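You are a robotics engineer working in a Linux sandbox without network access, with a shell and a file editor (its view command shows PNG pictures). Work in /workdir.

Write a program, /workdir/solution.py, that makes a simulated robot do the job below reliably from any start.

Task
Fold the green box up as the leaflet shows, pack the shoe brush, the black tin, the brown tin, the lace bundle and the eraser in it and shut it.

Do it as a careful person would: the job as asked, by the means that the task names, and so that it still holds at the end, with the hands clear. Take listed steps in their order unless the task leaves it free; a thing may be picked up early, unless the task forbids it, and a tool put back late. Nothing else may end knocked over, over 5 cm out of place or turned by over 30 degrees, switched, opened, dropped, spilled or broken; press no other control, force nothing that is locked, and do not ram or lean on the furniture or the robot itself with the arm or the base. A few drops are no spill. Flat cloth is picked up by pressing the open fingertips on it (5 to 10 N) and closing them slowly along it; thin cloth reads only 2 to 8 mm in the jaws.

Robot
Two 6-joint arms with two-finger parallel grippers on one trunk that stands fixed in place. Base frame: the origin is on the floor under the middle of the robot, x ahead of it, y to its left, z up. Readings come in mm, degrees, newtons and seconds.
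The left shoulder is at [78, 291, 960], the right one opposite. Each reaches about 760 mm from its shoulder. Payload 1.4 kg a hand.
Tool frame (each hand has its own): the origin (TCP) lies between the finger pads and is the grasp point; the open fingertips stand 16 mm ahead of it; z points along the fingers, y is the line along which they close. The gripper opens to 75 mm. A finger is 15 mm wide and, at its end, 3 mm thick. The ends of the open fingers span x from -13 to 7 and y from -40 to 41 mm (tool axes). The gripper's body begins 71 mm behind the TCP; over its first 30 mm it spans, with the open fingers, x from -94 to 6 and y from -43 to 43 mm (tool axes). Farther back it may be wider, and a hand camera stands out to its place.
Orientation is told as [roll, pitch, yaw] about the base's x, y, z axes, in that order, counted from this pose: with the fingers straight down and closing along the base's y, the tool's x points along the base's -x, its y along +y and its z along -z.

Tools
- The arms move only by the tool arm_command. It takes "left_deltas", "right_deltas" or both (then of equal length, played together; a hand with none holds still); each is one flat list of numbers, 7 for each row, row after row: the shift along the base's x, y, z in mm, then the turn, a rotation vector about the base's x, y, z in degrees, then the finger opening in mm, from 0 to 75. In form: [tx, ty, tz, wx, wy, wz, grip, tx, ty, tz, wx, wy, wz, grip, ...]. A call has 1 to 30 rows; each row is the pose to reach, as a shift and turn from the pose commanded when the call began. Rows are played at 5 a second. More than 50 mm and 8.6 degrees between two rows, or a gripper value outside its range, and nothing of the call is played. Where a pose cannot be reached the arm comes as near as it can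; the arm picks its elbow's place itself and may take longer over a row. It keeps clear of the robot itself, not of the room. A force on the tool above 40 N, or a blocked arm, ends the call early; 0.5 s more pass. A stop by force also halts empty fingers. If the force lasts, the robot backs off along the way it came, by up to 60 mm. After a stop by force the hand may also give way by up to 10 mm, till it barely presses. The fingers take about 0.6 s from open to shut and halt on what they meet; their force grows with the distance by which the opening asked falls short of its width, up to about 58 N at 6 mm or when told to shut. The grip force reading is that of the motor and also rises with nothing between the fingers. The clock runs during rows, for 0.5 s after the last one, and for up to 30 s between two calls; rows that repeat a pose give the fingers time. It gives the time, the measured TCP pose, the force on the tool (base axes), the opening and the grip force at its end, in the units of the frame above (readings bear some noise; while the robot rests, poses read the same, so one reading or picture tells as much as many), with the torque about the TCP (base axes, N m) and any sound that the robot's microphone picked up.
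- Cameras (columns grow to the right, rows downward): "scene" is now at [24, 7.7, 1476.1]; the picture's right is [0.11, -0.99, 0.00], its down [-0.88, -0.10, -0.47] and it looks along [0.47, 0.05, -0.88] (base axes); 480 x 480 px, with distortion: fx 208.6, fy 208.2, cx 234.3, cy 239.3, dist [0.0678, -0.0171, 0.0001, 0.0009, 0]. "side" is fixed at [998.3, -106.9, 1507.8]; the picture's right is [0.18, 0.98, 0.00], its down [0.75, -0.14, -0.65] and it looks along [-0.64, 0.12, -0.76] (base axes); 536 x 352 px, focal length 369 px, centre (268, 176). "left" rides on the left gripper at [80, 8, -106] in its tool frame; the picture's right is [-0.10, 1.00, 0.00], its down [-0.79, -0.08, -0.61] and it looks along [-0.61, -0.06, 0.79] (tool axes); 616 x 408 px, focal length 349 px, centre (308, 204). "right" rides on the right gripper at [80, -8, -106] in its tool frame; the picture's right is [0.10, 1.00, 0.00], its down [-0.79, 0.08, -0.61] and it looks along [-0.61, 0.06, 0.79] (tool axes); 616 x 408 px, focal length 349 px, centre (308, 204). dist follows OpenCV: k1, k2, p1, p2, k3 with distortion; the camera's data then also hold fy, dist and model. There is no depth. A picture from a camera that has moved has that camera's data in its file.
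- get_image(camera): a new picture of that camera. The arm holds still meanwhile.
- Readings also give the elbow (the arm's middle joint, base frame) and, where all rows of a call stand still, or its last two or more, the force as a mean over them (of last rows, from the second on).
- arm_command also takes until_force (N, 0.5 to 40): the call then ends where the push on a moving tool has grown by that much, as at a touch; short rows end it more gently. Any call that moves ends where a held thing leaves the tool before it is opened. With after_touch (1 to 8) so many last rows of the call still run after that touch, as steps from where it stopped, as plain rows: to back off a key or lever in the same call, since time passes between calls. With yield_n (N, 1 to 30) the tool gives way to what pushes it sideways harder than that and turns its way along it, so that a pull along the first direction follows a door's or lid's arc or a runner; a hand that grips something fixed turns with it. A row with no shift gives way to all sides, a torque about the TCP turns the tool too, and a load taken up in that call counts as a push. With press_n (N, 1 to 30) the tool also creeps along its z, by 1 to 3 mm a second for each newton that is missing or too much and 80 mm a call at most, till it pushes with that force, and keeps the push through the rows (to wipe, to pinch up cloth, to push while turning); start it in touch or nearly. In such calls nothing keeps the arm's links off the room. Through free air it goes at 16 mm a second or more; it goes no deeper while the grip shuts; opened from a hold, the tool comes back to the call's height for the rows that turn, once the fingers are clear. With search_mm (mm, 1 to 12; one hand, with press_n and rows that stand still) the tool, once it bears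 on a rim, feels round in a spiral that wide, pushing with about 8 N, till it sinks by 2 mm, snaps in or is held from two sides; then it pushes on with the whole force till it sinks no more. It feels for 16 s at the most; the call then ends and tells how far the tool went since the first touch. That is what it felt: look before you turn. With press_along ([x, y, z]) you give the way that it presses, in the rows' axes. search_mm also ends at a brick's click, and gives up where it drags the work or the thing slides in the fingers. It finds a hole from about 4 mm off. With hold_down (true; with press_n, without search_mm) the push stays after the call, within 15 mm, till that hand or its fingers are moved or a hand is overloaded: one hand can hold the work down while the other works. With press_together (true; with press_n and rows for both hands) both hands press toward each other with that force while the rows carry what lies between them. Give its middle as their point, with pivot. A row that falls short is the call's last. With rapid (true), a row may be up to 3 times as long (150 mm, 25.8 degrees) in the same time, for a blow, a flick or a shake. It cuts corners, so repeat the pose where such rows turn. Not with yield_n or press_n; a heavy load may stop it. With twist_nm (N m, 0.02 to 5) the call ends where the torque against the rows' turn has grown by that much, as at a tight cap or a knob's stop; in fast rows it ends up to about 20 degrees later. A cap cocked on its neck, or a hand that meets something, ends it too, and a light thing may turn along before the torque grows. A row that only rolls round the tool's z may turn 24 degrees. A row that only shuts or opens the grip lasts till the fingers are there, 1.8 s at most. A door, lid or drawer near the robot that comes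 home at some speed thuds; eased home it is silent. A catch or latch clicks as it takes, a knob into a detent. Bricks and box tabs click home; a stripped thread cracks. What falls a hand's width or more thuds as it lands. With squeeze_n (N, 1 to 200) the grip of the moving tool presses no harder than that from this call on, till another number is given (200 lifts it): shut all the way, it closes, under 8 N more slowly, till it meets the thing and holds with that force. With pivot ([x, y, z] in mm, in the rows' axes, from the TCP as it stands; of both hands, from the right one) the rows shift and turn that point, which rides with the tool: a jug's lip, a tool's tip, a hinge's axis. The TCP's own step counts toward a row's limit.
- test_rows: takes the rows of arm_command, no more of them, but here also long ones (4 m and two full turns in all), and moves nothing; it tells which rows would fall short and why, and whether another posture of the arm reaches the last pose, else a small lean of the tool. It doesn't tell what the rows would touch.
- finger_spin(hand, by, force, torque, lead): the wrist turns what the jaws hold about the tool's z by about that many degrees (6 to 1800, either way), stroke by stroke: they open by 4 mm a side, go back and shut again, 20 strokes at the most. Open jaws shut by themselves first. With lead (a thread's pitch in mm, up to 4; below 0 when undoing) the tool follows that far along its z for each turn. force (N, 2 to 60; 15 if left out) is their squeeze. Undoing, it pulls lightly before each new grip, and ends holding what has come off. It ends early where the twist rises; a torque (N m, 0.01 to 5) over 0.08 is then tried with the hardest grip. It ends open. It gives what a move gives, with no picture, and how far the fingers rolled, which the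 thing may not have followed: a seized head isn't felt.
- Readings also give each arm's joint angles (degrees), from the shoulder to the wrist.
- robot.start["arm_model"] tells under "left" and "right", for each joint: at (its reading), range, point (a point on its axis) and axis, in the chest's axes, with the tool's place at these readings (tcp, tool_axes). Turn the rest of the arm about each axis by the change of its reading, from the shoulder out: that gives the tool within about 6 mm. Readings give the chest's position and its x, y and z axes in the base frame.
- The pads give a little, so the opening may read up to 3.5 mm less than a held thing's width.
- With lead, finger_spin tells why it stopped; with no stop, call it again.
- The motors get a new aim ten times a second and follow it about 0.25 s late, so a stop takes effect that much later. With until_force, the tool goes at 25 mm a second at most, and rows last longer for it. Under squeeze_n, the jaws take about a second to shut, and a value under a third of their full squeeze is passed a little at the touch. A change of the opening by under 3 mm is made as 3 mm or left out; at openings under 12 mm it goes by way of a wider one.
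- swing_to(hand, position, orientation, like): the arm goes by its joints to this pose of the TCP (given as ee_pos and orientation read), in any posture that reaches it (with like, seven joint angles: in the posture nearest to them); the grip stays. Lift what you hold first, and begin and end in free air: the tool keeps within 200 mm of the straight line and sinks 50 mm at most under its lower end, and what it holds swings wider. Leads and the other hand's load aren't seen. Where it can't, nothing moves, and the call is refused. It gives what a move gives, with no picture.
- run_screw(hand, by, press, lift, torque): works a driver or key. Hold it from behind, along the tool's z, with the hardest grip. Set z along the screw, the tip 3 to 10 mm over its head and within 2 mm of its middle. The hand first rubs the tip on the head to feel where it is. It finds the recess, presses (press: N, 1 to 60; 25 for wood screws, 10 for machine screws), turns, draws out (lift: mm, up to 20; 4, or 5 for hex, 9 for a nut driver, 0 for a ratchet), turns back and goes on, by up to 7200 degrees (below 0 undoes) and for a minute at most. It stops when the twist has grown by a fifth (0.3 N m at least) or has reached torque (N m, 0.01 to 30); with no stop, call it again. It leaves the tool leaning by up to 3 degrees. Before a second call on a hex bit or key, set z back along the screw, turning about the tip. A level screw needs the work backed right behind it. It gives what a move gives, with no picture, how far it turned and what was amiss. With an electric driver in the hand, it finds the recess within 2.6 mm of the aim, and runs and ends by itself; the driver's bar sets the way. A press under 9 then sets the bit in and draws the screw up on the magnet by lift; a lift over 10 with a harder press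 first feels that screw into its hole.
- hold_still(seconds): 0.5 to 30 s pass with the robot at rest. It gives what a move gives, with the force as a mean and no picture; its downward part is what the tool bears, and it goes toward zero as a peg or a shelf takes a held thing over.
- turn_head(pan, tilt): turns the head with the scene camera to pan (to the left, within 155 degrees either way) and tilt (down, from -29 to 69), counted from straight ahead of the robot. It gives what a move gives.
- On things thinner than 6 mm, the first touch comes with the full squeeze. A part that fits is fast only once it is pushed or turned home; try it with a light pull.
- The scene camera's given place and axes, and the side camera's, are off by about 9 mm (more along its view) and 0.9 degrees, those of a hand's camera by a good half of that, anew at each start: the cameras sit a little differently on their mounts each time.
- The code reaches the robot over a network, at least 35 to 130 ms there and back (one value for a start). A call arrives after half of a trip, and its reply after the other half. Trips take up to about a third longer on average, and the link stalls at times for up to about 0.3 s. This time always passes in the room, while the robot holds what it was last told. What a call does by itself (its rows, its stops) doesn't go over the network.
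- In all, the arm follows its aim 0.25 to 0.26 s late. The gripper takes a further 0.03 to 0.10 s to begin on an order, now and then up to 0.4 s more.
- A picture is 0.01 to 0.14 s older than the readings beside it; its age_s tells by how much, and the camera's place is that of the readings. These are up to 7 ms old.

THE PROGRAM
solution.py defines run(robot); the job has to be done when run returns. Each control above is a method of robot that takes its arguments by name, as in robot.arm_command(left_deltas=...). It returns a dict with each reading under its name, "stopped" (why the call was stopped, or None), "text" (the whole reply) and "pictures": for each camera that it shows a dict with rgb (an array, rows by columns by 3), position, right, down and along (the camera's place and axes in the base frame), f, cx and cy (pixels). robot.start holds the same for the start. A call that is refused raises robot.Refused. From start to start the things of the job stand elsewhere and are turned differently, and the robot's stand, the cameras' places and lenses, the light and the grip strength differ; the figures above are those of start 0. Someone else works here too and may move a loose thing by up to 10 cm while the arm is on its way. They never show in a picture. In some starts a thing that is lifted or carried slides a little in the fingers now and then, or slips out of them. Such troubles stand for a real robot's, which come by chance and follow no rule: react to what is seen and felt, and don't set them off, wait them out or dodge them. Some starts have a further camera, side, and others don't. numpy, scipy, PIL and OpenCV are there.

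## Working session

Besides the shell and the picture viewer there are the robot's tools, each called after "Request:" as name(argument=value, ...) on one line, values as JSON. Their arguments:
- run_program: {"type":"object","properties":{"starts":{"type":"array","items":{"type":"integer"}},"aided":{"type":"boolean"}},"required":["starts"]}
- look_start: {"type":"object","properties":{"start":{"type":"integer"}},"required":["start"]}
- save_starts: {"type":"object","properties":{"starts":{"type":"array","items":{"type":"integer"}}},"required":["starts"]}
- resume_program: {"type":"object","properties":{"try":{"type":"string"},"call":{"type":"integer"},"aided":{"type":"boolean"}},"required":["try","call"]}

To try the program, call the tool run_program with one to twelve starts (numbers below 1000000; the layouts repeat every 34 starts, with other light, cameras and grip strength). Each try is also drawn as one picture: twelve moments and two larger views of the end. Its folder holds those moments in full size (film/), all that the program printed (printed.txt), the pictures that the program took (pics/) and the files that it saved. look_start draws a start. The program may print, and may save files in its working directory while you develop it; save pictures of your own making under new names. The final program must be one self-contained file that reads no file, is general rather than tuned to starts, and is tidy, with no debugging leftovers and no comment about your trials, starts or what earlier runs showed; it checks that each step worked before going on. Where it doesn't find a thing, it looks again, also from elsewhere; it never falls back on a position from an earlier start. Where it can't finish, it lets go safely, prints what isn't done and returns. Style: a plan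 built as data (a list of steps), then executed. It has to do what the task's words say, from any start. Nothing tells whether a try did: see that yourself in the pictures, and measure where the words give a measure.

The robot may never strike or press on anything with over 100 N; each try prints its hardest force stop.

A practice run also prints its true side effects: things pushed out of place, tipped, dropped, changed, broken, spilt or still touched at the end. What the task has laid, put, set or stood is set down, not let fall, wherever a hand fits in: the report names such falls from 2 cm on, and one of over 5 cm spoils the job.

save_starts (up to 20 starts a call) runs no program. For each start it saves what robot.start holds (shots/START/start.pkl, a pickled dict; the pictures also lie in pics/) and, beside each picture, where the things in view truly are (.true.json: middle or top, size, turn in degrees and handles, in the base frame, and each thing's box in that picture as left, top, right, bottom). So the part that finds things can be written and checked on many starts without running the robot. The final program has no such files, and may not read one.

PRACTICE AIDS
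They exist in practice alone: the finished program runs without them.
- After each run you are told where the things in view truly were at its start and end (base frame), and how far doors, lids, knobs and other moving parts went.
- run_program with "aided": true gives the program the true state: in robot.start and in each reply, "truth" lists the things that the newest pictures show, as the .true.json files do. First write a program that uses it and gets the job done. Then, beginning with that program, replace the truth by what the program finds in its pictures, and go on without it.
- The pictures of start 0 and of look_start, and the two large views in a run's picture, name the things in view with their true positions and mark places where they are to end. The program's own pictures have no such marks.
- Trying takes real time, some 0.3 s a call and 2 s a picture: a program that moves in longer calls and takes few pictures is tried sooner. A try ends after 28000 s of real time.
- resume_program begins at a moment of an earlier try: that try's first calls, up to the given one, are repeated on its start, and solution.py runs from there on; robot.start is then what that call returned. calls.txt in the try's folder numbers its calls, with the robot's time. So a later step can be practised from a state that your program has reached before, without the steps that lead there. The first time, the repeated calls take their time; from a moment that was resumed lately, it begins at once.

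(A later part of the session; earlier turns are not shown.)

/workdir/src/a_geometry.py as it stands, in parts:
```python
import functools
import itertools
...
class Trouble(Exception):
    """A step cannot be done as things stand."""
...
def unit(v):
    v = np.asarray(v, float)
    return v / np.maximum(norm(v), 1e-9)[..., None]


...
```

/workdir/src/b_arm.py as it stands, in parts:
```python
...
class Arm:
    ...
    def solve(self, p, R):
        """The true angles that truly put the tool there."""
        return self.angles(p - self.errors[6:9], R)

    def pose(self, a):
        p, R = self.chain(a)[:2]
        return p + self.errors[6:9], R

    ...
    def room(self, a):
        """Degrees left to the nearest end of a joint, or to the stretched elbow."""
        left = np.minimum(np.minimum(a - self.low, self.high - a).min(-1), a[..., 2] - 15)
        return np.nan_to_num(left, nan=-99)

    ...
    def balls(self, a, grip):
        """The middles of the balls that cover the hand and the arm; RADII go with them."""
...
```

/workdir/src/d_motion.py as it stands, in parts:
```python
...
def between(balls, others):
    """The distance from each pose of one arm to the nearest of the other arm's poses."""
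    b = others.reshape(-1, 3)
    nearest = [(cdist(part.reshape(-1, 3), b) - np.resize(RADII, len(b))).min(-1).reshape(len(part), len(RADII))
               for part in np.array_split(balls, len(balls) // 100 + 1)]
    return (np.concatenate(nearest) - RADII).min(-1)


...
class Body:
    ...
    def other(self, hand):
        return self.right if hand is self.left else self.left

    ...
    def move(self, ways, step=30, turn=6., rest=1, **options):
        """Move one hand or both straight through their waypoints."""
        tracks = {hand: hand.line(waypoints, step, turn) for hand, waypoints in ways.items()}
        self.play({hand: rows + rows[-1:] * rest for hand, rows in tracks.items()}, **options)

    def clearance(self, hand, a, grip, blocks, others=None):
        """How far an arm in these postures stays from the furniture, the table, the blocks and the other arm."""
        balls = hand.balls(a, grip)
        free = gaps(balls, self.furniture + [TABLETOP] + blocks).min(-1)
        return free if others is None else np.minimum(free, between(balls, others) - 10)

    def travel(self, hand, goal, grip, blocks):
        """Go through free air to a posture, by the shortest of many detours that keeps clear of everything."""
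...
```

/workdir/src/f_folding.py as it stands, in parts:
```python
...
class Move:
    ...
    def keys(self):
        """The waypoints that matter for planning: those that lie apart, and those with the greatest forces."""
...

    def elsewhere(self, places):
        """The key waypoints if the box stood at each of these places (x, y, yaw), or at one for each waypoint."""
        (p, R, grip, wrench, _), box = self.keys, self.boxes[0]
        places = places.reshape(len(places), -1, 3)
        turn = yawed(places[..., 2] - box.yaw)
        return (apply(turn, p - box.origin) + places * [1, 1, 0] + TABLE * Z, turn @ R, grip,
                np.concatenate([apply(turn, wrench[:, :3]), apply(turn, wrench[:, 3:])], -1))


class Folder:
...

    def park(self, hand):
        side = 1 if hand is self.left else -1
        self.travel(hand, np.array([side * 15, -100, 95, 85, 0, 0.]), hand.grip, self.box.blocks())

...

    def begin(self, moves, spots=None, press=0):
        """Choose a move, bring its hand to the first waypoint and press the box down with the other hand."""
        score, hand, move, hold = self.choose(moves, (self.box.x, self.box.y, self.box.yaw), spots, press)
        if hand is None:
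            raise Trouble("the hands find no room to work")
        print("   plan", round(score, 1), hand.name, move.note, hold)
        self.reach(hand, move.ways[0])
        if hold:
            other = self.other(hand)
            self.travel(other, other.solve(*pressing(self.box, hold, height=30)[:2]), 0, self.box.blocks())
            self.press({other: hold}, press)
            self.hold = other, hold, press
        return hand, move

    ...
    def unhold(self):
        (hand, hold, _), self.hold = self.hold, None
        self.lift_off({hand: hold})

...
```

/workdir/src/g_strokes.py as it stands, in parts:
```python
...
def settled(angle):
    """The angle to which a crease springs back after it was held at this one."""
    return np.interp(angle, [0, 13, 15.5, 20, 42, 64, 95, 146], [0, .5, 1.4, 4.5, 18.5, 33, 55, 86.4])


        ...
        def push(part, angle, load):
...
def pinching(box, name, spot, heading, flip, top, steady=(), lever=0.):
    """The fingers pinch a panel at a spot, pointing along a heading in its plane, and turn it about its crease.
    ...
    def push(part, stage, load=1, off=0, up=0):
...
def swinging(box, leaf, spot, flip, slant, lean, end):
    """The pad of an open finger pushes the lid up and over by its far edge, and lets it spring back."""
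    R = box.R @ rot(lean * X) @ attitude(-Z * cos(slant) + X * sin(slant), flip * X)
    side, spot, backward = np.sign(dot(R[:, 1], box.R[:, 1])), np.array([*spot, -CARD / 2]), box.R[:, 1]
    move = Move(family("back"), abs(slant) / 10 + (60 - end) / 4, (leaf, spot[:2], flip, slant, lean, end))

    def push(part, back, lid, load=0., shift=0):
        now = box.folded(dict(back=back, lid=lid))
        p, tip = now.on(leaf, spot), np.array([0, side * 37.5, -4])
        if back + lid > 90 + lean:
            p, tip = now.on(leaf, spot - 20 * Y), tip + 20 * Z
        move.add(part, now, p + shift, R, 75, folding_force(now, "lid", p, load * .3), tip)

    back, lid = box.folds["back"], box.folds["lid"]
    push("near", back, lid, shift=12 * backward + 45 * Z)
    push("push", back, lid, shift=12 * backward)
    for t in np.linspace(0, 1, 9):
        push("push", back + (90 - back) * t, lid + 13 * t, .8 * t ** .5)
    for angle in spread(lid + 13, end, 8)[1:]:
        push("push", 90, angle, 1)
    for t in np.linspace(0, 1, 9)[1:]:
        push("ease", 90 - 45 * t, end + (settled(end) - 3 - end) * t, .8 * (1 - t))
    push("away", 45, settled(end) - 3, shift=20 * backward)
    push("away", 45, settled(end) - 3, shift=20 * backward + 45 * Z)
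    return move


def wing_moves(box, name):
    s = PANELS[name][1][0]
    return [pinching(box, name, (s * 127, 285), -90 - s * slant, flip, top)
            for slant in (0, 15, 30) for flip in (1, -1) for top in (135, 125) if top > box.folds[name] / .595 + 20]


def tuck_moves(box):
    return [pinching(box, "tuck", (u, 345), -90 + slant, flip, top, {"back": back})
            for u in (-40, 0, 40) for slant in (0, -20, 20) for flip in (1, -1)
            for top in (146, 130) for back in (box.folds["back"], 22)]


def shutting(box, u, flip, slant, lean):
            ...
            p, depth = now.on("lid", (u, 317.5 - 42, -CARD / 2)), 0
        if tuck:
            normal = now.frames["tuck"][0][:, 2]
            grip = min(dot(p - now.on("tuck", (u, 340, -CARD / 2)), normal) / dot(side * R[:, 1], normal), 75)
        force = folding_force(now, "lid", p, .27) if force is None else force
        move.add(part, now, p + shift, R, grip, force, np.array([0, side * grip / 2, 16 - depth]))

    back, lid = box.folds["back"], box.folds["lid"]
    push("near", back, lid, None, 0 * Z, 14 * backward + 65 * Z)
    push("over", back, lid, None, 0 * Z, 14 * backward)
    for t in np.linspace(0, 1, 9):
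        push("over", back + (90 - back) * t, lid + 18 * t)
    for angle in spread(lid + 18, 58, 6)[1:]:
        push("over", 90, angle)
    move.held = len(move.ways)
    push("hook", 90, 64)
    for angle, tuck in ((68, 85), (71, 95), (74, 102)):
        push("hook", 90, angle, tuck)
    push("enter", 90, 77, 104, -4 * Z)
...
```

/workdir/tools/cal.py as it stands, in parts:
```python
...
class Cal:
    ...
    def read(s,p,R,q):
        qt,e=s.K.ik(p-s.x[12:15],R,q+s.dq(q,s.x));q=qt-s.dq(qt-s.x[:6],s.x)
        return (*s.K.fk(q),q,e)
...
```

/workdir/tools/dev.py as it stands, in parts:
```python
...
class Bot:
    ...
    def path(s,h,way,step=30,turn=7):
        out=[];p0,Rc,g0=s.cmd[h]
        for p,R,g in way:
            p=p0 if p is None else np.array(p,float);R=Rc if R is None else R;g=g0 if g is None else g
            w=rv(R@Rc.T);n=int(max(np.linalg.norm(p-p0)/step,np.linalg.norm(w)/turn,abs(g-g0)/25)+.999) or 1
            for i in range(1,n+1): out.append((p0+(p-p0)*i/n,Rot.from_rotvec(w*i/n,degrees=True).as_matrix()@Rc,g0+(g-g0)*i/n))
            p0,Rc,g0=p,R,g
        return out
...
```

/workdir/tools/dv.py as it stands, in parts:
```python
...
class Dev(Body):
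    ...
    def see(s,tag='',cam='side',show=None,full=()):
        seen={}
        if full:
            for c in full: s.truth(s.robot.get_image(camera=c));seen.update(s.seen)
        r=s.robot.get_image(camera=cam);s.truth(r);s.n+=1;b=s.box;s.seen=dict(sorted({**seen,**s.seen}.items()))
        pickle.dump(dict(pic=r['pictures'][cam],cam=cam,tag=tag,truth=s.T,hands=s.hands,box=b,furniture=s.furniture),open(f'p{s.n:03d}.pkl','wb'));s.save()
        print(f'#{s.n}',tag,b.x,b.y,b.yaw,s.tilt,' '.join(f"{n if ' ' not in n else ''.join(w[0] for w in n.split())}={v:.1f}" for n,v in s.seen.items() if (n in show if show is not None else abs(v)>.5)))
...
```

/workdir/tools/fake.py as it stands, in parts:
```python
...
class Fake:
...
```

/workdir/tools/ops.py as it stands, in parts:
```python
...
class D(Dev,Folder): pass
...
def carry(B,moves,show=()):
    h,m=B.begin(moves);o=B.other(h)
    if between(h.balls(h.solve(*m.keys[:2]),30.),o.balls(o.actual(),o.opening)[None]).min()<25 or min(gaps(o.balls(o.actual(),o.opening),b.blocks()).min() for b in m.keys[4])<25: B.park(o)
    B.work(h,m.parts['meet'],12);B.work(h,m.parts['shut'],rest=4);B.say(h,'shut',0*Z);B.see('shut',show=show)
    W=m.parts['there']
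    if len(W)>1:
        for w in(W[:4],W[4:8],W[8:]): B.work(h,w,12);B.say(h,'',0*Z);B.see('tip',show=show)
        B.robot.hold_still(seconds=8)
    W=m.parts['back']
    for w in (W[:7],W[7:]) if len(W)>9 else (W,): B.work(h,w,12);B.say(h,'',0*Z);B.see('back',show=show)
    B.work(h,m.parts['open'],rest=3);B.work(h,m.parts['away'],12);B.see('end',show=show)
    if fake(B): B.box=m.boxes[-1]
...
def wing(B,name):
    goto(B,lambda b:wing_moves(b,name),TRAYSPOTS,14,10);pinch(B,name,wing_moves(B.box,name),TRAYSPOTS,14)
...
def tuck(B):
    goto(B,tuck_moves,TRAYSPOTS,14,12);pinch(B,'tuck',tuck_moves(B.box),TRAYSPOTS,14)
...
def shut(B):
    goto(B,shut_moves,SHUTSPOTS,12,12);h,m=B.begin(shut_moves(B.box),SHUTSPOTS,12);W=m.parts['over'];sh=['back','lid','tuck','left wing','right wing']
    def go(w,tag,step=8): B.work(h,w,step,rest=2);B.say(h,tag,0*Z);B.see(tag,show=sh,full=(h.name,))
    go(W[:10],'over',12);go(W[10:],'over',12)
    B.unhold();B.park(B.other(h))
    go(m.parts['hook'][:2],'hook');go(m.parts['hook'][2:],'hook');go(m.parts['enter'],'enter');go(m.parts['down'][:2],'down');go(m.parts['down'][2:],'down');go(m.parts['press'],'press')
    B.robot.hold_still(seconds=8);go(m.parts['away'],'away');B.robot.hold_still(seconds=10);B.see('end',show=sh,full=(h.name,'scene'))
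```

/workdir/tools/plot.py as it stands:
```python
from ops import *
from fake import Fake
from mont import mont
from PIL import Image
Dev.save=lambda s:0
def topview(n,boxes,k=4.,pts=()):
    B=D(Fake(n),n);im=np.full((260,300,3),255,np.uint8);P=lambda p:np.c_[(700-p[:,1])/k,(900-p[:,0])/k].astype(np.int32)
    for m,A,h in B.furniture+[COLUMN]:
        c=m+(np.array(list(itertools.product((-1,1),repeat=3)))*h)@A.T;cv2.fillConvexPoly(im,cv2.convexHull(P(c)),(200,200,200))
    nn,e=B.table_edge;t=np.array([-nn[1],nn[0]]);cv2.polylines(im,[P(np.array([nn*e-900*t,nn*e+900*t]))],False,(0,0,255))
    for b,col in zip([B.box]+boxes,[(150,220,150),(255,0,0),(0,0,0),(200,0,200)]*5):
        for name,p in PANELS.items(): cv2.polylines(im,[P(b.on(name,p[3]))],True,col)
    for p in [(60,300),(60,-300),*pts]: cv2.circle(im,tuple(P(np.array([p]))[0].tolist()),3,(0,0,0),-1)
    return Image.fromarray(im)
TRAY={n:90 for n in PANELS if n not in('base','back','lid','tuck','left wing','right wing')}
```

Request:
resume_program(try="061_start12", call=413, aided=true)

```text
start 12: the program ran to its end; ended at 1004 s after 90 calls; force stops 0; side effects: none; picture: runs/062_start12/film.png
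truly, at the start (base frame, mm): green box middle [339.0, 81.0, 741.0], turned 39.0 degrees; shoe brush middle [586.0, -159.0, 760.0], turned -49.0 degrees; green box inside top [338.0, 82.0, 743.0], turned 39.0 degrees; black tin middle [628.0, -63.0, 759.0], turned -49.0 degrees; brown tin middle [687.0, -131.0, 759.0], turned -49.0 degrees; lace bundle middle [484.0, -194.0, 758.0], turned -49.0 degrees; eraser middle [548.0, -268.0, 759.0], turned -49.0 degrees; green box left side middle [239.0, 0.0, 741.0], turned to 0.0 degrees (shut 90.0, open 0.0); green box back wall middle [264.0, 173.0, 741.0], turned to -0.0 degrees (shut 90.0, open 0.0); green box left back ear middle [165.0, 92.0, 741.0], turned to 0.0 degrees (shut 90.0, open 0.0); green box left front ear middle [313.0, -91.0, 741.0], turned to -0.0 degrees (shut 90.0, open 0.0); green box front wall middle [413.0, -11.0, 741.0], turned to -0.0 degrees (shut 90.0, open 0.0); green box right side middle [438.0, 161.0, 741.0], turned to 0.0 degrees (shut 90.0, open 0.0); green box right back ear middle [364.0, 253.0, 741.0], turned to 0.0 degrees (shut 90.0, open 0.0); green box lid middle [193.0, 261.0, 741.0], turned to 0.0 degrees (shut 90.0, open 0.0); green box wall top middle [432.0, -34.0, 741.0], turned to -0.0 degrees (shut 90.0, open 0.0)
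truly, at the end (base frame, mm): green box middle [440.0, 113.0, 741.0], turned 19.0 degrees; shoe brush middle [586.0, -159.0, 760.0], turned -49.0 degrees; green box inside top [440.0, 115.0, 743.0], turned 19.0 degrees; black tin middle [628.0, -63.0, 759.0], turned -49.0 degrees; brown tin middle [687.0, -131.0, 759.0], turned -49.0 degrees; lace bundle middle [484.0, -194.0, 758.0], turned -49.0 degrees; eraser middle [548.0, -268.0, 759.0], turned -49.0 degrees; green box wall top middle [469.0, 30.0, 795.0], turned to 83.2 degrees (shut 90.0, open 0.0); green box inner wall middle [468.0, 33.0, 769.0], turned to 95.9 degrees (shut 90.0, open 0.0); green box front wall middle [470.0, 26.0, 768.0], turned to 89.5 degrees (shut 90.0, open 0.0); green box left side middle [345.0, 81.0, 768.0], turned to 91.2 degrees (shut 90.0, open 0.0); green box right side middle [537.0, 146.0, 768.0], turned to 89.4 degrees (shut 90.0, open 0.0); green box left back ear middle [344.0, 176.0, 767.0], turned to 86.9 degrees (shut 90.0, open 0.0); green box right back ear middle [480.0, 222.0, 768.0], turned to 86.2 degrees (shut 90.0, open 0.0); green box back wall middle [403.0, 225.0, 747.0], turned to 11.4 degrees (shut 90.0, open 0.0); green box lid middle [375.0, 308.0, 812.0], turned to 33.0 degrees (shut 90.0, open 0.0)
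truly, parts that move: green box left side turns from 90 (shut) to 0 (open) degrees: 0 at the start, 0 to 91.2 on the way, 91.2 at the end; green box back wall turns from 90 (shut) to 0 (open) degrees: -0 at the start, -0 to 42.7 on the way, 11.4 at the end; green box left back ear turns from 90 (shut) to 0 (open) degrees: 0 at the start, 0 to 87.5 on the way, 86.9 at the end; green box left front ear turns from 90 (shut) to 0 (open) degrees: -0 at the start, -0 to -0 on the way, -0 at the end; green box front wall turns from 90 (shut) to 0 (open) degrees: -0 at the start, -0 to 89.5 on the way, 89.5 at the end; green box right side turns from 90 (shut) to 0 (open) degrees: 0 at the start, 0 to 89.8 on the way, 89.4 at the end; green box right back ear turns from 90 (shut) to 0 (open) degrees: 0 at the start, 0 to 86.5 on the way, 86.2 at the end; green box lid turns from 90 (shut) to 0 (open) degrees: 0 at the start, 0 to 34.7 on the way, 33 at the end
rot [ 0.3  0.6 -0.2] push [-0.2  0.4  1.8] g 2.0 #5 shut 402.0 139.0 12.0 (0, 741.0) lid=18.3 tuck=0.9
half l at [ -2.7 241.2 187.7] err [-2.7  2.4 -2.4] rot [0.4 0.5 0.3] push [-0.3  0.7  1.7] g 2.0 #6 half 402.0 139.0 12.0 (0, 742.0) lid=19.6 tuck=53.6
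top l at [ -0.3 245.4 140. ] err [-0.3  2.   0.3] rot [0.3 0.2 0.4] push [ 0.  -1.2  0.5] g 2.0 #7 top 403.0 139.0 12.0 (0, 741.0) lid=19.1 tuck=130.0
#8 end 403.0 140.0 12.0 (0, 741.0) lid=19.1 tuck=76.4
#9 end 403.0 140.0 12.0 (0, 741.0) back=36.7 lw=78.8 lid=19.1 rw=79.2 tuck=76.4
  survey 6 -> 11 [428.4 145.2  20.9]
   plan 30.0 right ('left', -40, -30, -1) None
shut r at [-99.3  34.7  37.3] err [2.  2.7 1. ] rot [ 0.3 -0.3 -0. ] push [-0.2 -0.3  0.2] g 2.0 #10 shut 406.0 141.0 12.0 (0, 742.0) 
 r at [-82.   15.   37.7] err [ 0.2 -0.4 -0.7] rot [ 0.1  0.3 -0.1] push [ 0.1 -0.1  0.1] g 2.0 #11 back 428.0 143.0 21.0 (0, 742.0) 
#12 end 428.0 143.0 21.0 (0, 741.0) 
   plan 10.4 left (0, -1, 15, -30) (array([-102.5,  -60. ,   54.5]), np.int64(323))
over l at [ -3.3 -37.  166. ] err [  0.9 -11.2  -2.5] rot [-2.4 -0.   0.1] push [ 0.1 -0.  -0.1] g 75.1 #13 over 434.0 138.0 18.0 (0, 741.0) back=11.6 lid=34.2
over l at [ -4.1 -62.2 118.1] err [ 1.1 -9.4 -6.9] rot [-2.4 -0.3  0.4] push [-0.2  0.2  0.3] g 75.1 #14 over 434.0 138.0 18.0 (0, 741.0) back=11.6 lw=78.8
hook l at [ -4.6 -67.2  94.9] err [  0.2  -6.7 -10.2] rot [-1.5 -0.2  0.3] push [-0.3 -0.1  1.2] g 69.0 #15 hook 435.0 139.0 18.0 (0, 741.0) back=11.6 lid=34.0
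hook l at [ -6.5 -61.2  86.7] err [-0.2 -4.6 -9.5] rot [-0.8  0.2  0.1] push [-0.1 -0.4  0.8] g 48.4 #16 hook 435.0 139.0 18.0 (0, 741.0) back=11.6 lid=34.0
enter l at [ -6.7 -62.5  70.7] err [ -0.5  -4.4 -15.1] rot [-1.1  0.6  0.6] push [-0.3 -0.5 -2.4] g 45.5 #17 enter 435.0 139.0 18.0 (0, 741.0) back=11.6 lid=34.0
down l at [ -9.9 -69.5  71.7] err [ -4.4   1.4 -14.7] rot [0.4 1.6 0.1] push [-0.1 -0.   0.2] g 75.1 #18 down 440.0 113.0 19.0 (0, 741.0) back=11.4 lid=33.0
down l at [-12.  -30.8  62.8] err [ -8.8  10.  -16.1] rot [ 2.4  2.4 -0. ] push [-0.   0.   0.2] g 75.1 #19 down 440.0 113.0 19.0 (0, 741.0) back=11.4 lid=33.0
press l at [-27.5 -14.4  42.3] err [-24.3  26.4 -36.6] rot [ 5.7  5.8 -0.1] push [-0.  -0.2 -2. ] g 75.1 #20 press 440.0 113.0 19.0 (0, 741.0) back=11.4 lid=33.0
away l at [ -1.9 -40.9 130.1] err [ 1.2 -0.1  1.2] rot [-0.3  0.1 -0.2] push [ 0.1 -0.1 -0.5] g 75.1 #21 away 440.0 113.0 19.0 (0, 741.0) back=11.4 lid=33.0
#22 end 440.0 113.0 19.0 (0, 741.0) back=11.4 lid=33.0
```

```bash
cd /workdir; python3 - <<'EOF'
def sub(f,a,b,n=1):
    s=open(f).read();assert a in s,(f,a);open(f,'w').write(s.replace(a,b) if n==0 else s.replace(a,b,n))
f='src/g_strokes.py'
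sub(f,'''    push("near", back, lid, None, 0 * Z, 14 * backward + 65 * Z)
    push("over", back, lid, None, 0 * Z, 14 * backward)
''','''    push("near", back, lid, None, 0 * Z, 16 * backward + 75 * (Z * cos(lean) - backward * sin(lean)))
    push("over", back, lid, None, 0 * Z, 16 * backward)
''')
sub(f,'shift=12 * backward + 45 * Z)','shift=12 * backward - 45 * R[:, 2])')
EOF
cat > tools/calls.py <<'EOF'
"""python3 tools/calls.py RUN: the call number of each see()"""
import sys,glob,pickle
run=sorted(glob.glob('/workdir/runs/%s*'%sys.argv[1]))[0]
L=[l.split() for l in open(run+'/calls.txt')];L=[l for l in L if l[0].isdigit()]
print(' '.join(l[0]+('i' if l[3]=='get_image' else '') for l in L[-int(sys.argv[2]):]))
EOF
python3 tools/calls.py 062 62; head -8 runs/062_start12/printed.txt
sed -i "s/pickle.dump(dict(pic=r/s.robot.__class__.__name__=='Fake' or pickle.dump(dict(pic=r/" tools/dv.py
cat > solution.py <<'EOF'
import sys;sys.path.insert(0,'/workdir/tools')
from ops import *
import ops
def run(robot):
    B=D(robot,12);ops.goto=lambda *a:0
    shut(B)
EOF
```

```text
442i 443 444 445 446 447i 448i 449i 450i 451 452 453 454 455i 456 457i 458 459 460i 461 462 463 464 465 466 467 468 469i 470i 471 472i 473i 474 475 476 477 478 479i 480i 481 482i 483i 484 485i 486i 487 488i 489i 490 491i 492i 493 494i 495i 496 497 498i 499i 500 501i 502i 503i
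resumed 2.2
  survey 0 -> 21 [404.1 142.3  12.5]
   plan 28.6 left ('left', 40, 15, 1) None
   !! ['left hand out of reach, approached as far as the arm can: row 7 (row 7: the arm would meet the other arm; short by 36.0 mm and 2.0 degrees)']
shut l at [-100.3  -36.8   36.7] err [ 0.8 -1.  -1.2] rot [-0.2 -0.3  0.1] push [-0.1  0.3  0.4] g 2.0 #1 shut 459.0 82.0 83.0 (0, 742.0) 
 l at [-75.4  60.8  38.3] err [ 0.8  0.2 -1.6] rot [-0.2 -0.3 -0. ] push [0.  0.4 0.8] g 2.0 #2 back 433.0 112.0 48.0 (0, 742.0) 
 l at [-100.    73.2   38.4] err [-0.1  1.8 -1.5] rot [-0.5 -0.1 -0. ] push [-0.   0.6  1.5] g 2.0 #3 back 402.0 139.0 12.0 (0, 742.0) 
#4 end 402.0 139.0 12.0 (0, 741.0) 
```

Request:
resume_program(try="062_start12", call=460, aided=true)

```text
start 12: the program crashed; ended at 958 s after 12 calls; force stops 0; side effects: kit box lid is still touched; picture: runs/063_start12/film.png
truly, at the start (base frame, mm): green box middle [339.0, 81.0, 741.0], turned 39.0 degrees; shoe brush middle [586.0, -159.0, 760.0], turned -49.0 degrees; green box inside top [338.0, 82.0, 743.0], turned 39.0 degrees; black tin middle [628.0, -63.0, 759.0], turned -49.0 degrees; brown tin middle [687.0, -131.0, 759.0], turned -49.0 degrees; lace bundle middle [484.0, -194.0, 758.0], turned -49.0 degrees; eraser middle [548.0, -268.0, 759.0], turned -49.0 degrees; green box left side middle [239.0, 0.0, 741.0], turned to 0.0 degrees (shut 90.0, open 0.0); green box back wall middle [264.0, 173.0, 741.0], turned to -0.0 degrees (shut 90.0, open 0.0); green box left back ear middle [165.0, 92.0, 741.0], turned to 0.0 degrees (shut 90.0, open 0.0); green box left front ear middle [313.0, -91.0, 741.0], turned to -0.0 degrees (shut 90.0, open 0.0); green box front wall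 middle [413.0, -11.0, 741.0], turned to -0.0 degrees (shut 90.0, open 0.0); green box right side middle [438.0, 161.0, 741.0], turned to 0.0 degrees (shut 90.0, open 0.0); green box right back ear middle [364.0, 253.0, 741.0], turned to 0.0 degrees (shut 90.0, open 0.0); green box lid middle [193.0, 261.0, 741.0], turned to 0.0 degrees (shut 90.0, open 0.0); green box wall top middle [432.0, -34.0, 741.0], turned to -0.0 degrees (shut 90.0, open 0.0)
truly, at the end (base frame, mm): green box middle [443.0, 134.0, 741.0], turned 13.0 degrees; shoe brush middle [586.0, -159.0, 760.0], turned -49.0 degrees; green box inside top [443.0, 135.0, 743.0], turned 13.0 degrees; black tin middle [628.0, -63.0, 759.0], turned -49.0 degrees; brown tin middle [687.0, -131.0, 759.0], turned -49.0 degrees; lace bundle middle [484.0, -194.0, 758.0], turned -49.0 degrees; eraser middle [548.0, -268.0, 759.0], turned -49.0 degrees; green box lid flap middle [453.0, 94.0, 917.0], turned to 76.4 degrees (shut 90.0, open 0.0); green box lid middle [435.0, 168.0, 861.0], turned to 39.8 degrees (shut 90.0, open 0.0); green box left lid wing middle [341.0, 127.0, 850.0], turned to 78.1 degrees (shut 90.0, open 0.0); green box left front ear middle [393.0, 31.0, 768.0], turned to 89.6 degrees (shut 90.0, open 0.0); green box left side middle [345.0, 110.0, 768.0], turned to 90.2 degrees (shut 90.0, open 0.0); green box wall top middle [464.0, 47.0, 795.0], turned to 83.0 degrees (shut 90.0, open 0.0); green box right lid wing middle [537.0, 174.0, 850.0], turned to 79.0 degrees (shut 90.0, open 0.0); green box inner wall middle [463.0, 51.0, 769.0], turned to 96.1 degrees (shut 90.0, open 0.0); green box front wall middle [464.0, 44.0, 768.0], turned to 89.5 degrees (shut 90.0, open 0.0)
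truly, parts that move: green box left side turns from 90 (shut) to 0 (open) degrees: 0 at the start, 0 to 90.6 on the way, 90.2 at the end; green box back wall turns from 90 (shut) to 0 (open) degrees: -0 at the start, -0 to 38.3 on the way, 35.9 at the end; green box left back ear turns from 90 (shut) to 0 (open) degrees: 0 at the start, 0 to 90 on the way, 90 at the end; green box left front ear turns from 90 (shut) to 0 (open) degrees: -0 at the start, -0 to 89.6 on the way, 89.6 at the end; green box front wall turns from 90 (shut) to 0 (open) degrees: -0 at the start, -0 to 89.5 on the way, 89.5 at the end; green box right side turns from 90 (shut) to 0 (open) degrees: 0 at the start, 0 to 89.5 on the way, 89.4 at the end; green box right back ear turns from 90 (shut) to 0 (open) degrees: 0 at the start, 0 to 86.4 on the way, 86.4 at the end; green box lid turns from 90 (shut) to 0 (open) degrees: 0 at the start, 0 to 39.8 on the way, 39.8 at the end
resumed 1.0
   plan 10.4 left (0, -1, 15, -30) (array([-102.5,  -60. ,   54.5]), np.int64(323))
over l at [ -3.2 -29.  165.2] err [ 0.9 -3.2 -3.4] rot [-0.7 -0.2 -0. ] push [-0.4 -1.3  0.3] g 75.1 #1 over 428.0 143.0 21.0 (0, 741.0) back=90.5 lw=78.8 lid=38.8 rw=79.2 tuck=76.4
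over l at [  8.8 -47.2 149.5] err [13.  12.2 24.6] rot [ 2.  -3.6 -2. ] push [-2.3 -2.6 -8.8] g 75.1 #2 over 443.0 134.0 13.0 (0, 741.0) back=90.6 lw=78.1 lid=39.6 rw=79.1 tuck=76.4
Traceback (most recent call last):
  File "solution.py", line 6, in run
    shut(B)
    ~~~~^^^
  File "/workdir/tools/ops.py", line 109, in shut
    B.unhold();B.park(B.other(h))
               ~~~~~~^^^^^^^^^^^^
  File "/workdir/src/f_folding.py", line 226, in park
    self.travel(hand, np.array([side * 15, -100, 95, 85, 0, 0.]), hand.grip, self.box.blocks())
    ~~~~~~~~~~~^^^^^^^^^^^^^^^^^^^^^^^^^^^^^^^^^^^^^^^^^^^^^^^^^^^^^^^^^^^^^^^^^^^^^^^^^^^^^^^^
  File "/workdir/src/d_motion.py", line 177, in travel
    raise Trouble(f"no clear way for the {hand.name} hand")
dv.Trouble: no clear way for the right hand
```

```bash
cd /workdir; python3 - <<'EOF'
def sub(f,a,b,n=1):
    s=open(f).read();assert a in s,(f,a);open(f,'w').write(s.replace(a,b) if n==0 else s.replace(a,b,n))
f='src/g_strokes.py'
s=open(f).read();i=s.index('def wing_moves');j=s.index('def tuck_moves')
open(f,'w').write(s[:i]+'''def wing_moves(box, name):
    s = PANELS[name][1][0]
    return [pinching(box, name, (s * 130, 285), -90 - s * slant, flip, top)
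            for slant in (25, 35, 45) for flip in (1, -1) for top in (152,) if top > box.folds[name] / .595 + 8]


'''+s[j:])
sub(f,"[0, 13, 15.5, 20, 42, 64, 95, 146], [0, .5, 1.4, 4.5, 18.5, 33, 55, 86.4]","[0, 13, 15.5, 20, 42, 64, 95, 146, 180], [0, .5, 1.4, 4.5, 18.5, 33, 55, 86.4, 107]")
f='src/f_folding.py'
s=open(f).read();i=s.index('    def park(');j=s.index('    def begin(')
open(f,'w').write(s[:i]+'''    def make_way(self, hand, swept, boxes):
        """Take an idle hand out of the way of the other arm's postures and of the box in these shapes."""
        (p, R), side = hand.pose(hand.target), 1 if hand is self.left else -1
        home = unit((hand.foot - p) * [1, 1, 0])
        goals = [hand.solve(p + up * Z + back * home, R) for up, back in ((0, 0), (50, 40), (100, 90), (180, 60), (180, 180))]
        goals += [np.array([side * azimuth, -100, 95, 85, 0, 0.]) for azimuth in (15, -15, 45)]
        blocks = [block for box in boxes for block in box.blocks()]
        for i, goal in enumerate(goals):
            if hand.room(goal) > 1 and self.clearance(hand, goal[None], hand.opening, blocks, swept)[0] > 20:
                with contextlib.suppress(Trouble):
                    return i and self.travel(hand, goal, hand.grip, self.box.blocks())
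        raise Trouble(f"the {hand.name} hand cannot make way")

    def park(self, hand):
        side = 1 if hand is self.left else -1
        self.travel(hand, np.array([side * 15, -100, 95, 85, 0, 0.]), hand.grip, self.box.blocks())

    def reach(self, hand, waypoint):
        """Go through free air to a waypoint; the other hand makes way where it has to."""
        goal = hand.solve(*waypoint[:2])
        try:
            self.travel(hand, goal, waypoint[2], self.box.blocks())
        except Trouble:
            if self.other(hand).wrench.any():
                raise
            self.park(self.other(hand))
            self.travel(hand, goal, waypoint[2], self.box.blocks())

'''+s[j:])
sub(f,'''        self.reach(hand, move.ways[0])
        if hold:
''','''        self.make_way(self.other(hand), move.swept(hand), move.keys[4])
        self.reach(hand, move.ways[0])
        if hold:
''')
sub(f,'''    def elsewhere(''','''    def swept(self, hand):
        return hand.balls(hand.solve(*self.keys[:2]), self.keys[2])

    def elsewhere(''')
sub('src/a_geometry.py','import functools','import contextlib\nimport functools')
sub('tools/ops.py',"B.unhold();B.park(B.other(h))","B.unhold();B.make_way(B.other(h),m.swept(h),m.keys[4])")
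s=open('tools/ops.py').read();i=s.index("    if between(h.balls(h.solve(*m.keys");j=s.index('\n',i);open('tools/ops.py','w').write(s[:i]+s[j+1:])
EOF
cat > /tmp/a.py <<'EOF'
import sys,time,warnings;sys.path.insert(0,'/workdir/tools');warnings.simplefilter('ignore')
from plot import *
Dev.see=lambda *a,**k:0;Dev.say=lambda *a,**k:0
B=D(Fake(12),12);B.box=Box(488,42,41,{**TRAY,'back':43,'lid':19});print([round(m.fit) for m in wing_moves(B.box,'left wing')])
wing(B,'left wing');wing(B,'right wing');tuck(B);shut(B)
EOF
cd /tmp; time python3 /tmp/a.py 2>&1 | cut -c1-200
```

```text
[4, 0, 12, 0, 17, 9]
  survey 4 -> 10 [501.9  54.6  42.9]
   plan 30.0 right ('left', -40, -30, -1) None
   plan 10.6 left (array([-130.,  285.]), array([ 0.6, -0.8]), 1, 152) (array([-101.5,  -40. ,   54.5]), np.int64(214))
  survey 0 -> 11 [459.5  57.   59.1]
   plan 30.0 right ('left', -40, -15, 1) None
   plan 12.2 left (array([130., 285.]), array([-0.6, -0.8]), -1, 152) (array([-101.5,  -40. ,   54.5]), np.int64(149))
  survey 0 -> 22 [411.2 104.5 -11.4]
   plan 30.0 left ('left', 0, 0, 1) None
   plan 25.3 left (array([-40, 345]), array([ 0.3, -0.9]), -1, 130) (array([-45.,  10.,   3.]), np.int64(210))
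  survey 10 -> 17 [448.9  82.8 -20.6]
   plan 30.0 right ('left', -40, -30, -1) None
   plan 17.6 left (-50, -1, 15, -10) (array([102.5, -60. ,  54.5]), np.int64(342))
real	0m13.007s
user	0m11.722s
sys	0m1.398s
```

```bash
cd /workdir; ls; ls src tools; wc -l src/*.py tools/*.py; cat solution.py
```

```text
cal0.pkl
cal12.pkl
lay.pkl
pics
runs
shots
solution.py
src
start0
states
tools
v
src:
a_geometry.py
b_arm.py
c_box.py
d_motion.py
f_folding.py
g_strokes.py

tools:
__pycache__
cal.py
cal1.py
cal2.py
cal3.py
calls.py
dev.py
dev2.py
dev3.py
dv.py
fake.py
flat.py
geo.py
kin.py
kp.py
lay.py
map.py
mont.py
old_push.txt
ops.py
plot.py
sh.py
tmpl.py
top.py
why.py
    85 src/a_geometry.py
   128 src/b_arm.py
    78 src/c_box.py
   182 src/d_motion.py
   326 src/f_folding.py
   254 src/g_strokes.py
    60 tools/cal.py
    20 tools/cal1.py
    29 tools/cal2.py
    18 tools/cal3.py
     5 tools/calls.py
    61 tools/dev.py
    47 tools/dev2.py
    34 tools/dev3.py
    65 tools/dv.py
    24 tools/fake.py
    62 tools/flat.py
    35 tools/geo.py
    31 tools/kin.py
    26 tools/kp.py
    33 tools/lay.py
    14 tools/map.py
    15 tools/mont.py
   110 tools/ops.py
    15 tools/plot.py
    11 tools/sh.py
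    69 tools/tmpl.py
    15 tools/top.py
    21 tools/why.py
  1873 total
import sys;sys.path.insert(0,'/workdir/tools')
from ops import *
import ops
def run(robot):
    B=D(robot,12);ops.goto=lambda *a:0
    shut(B)
```

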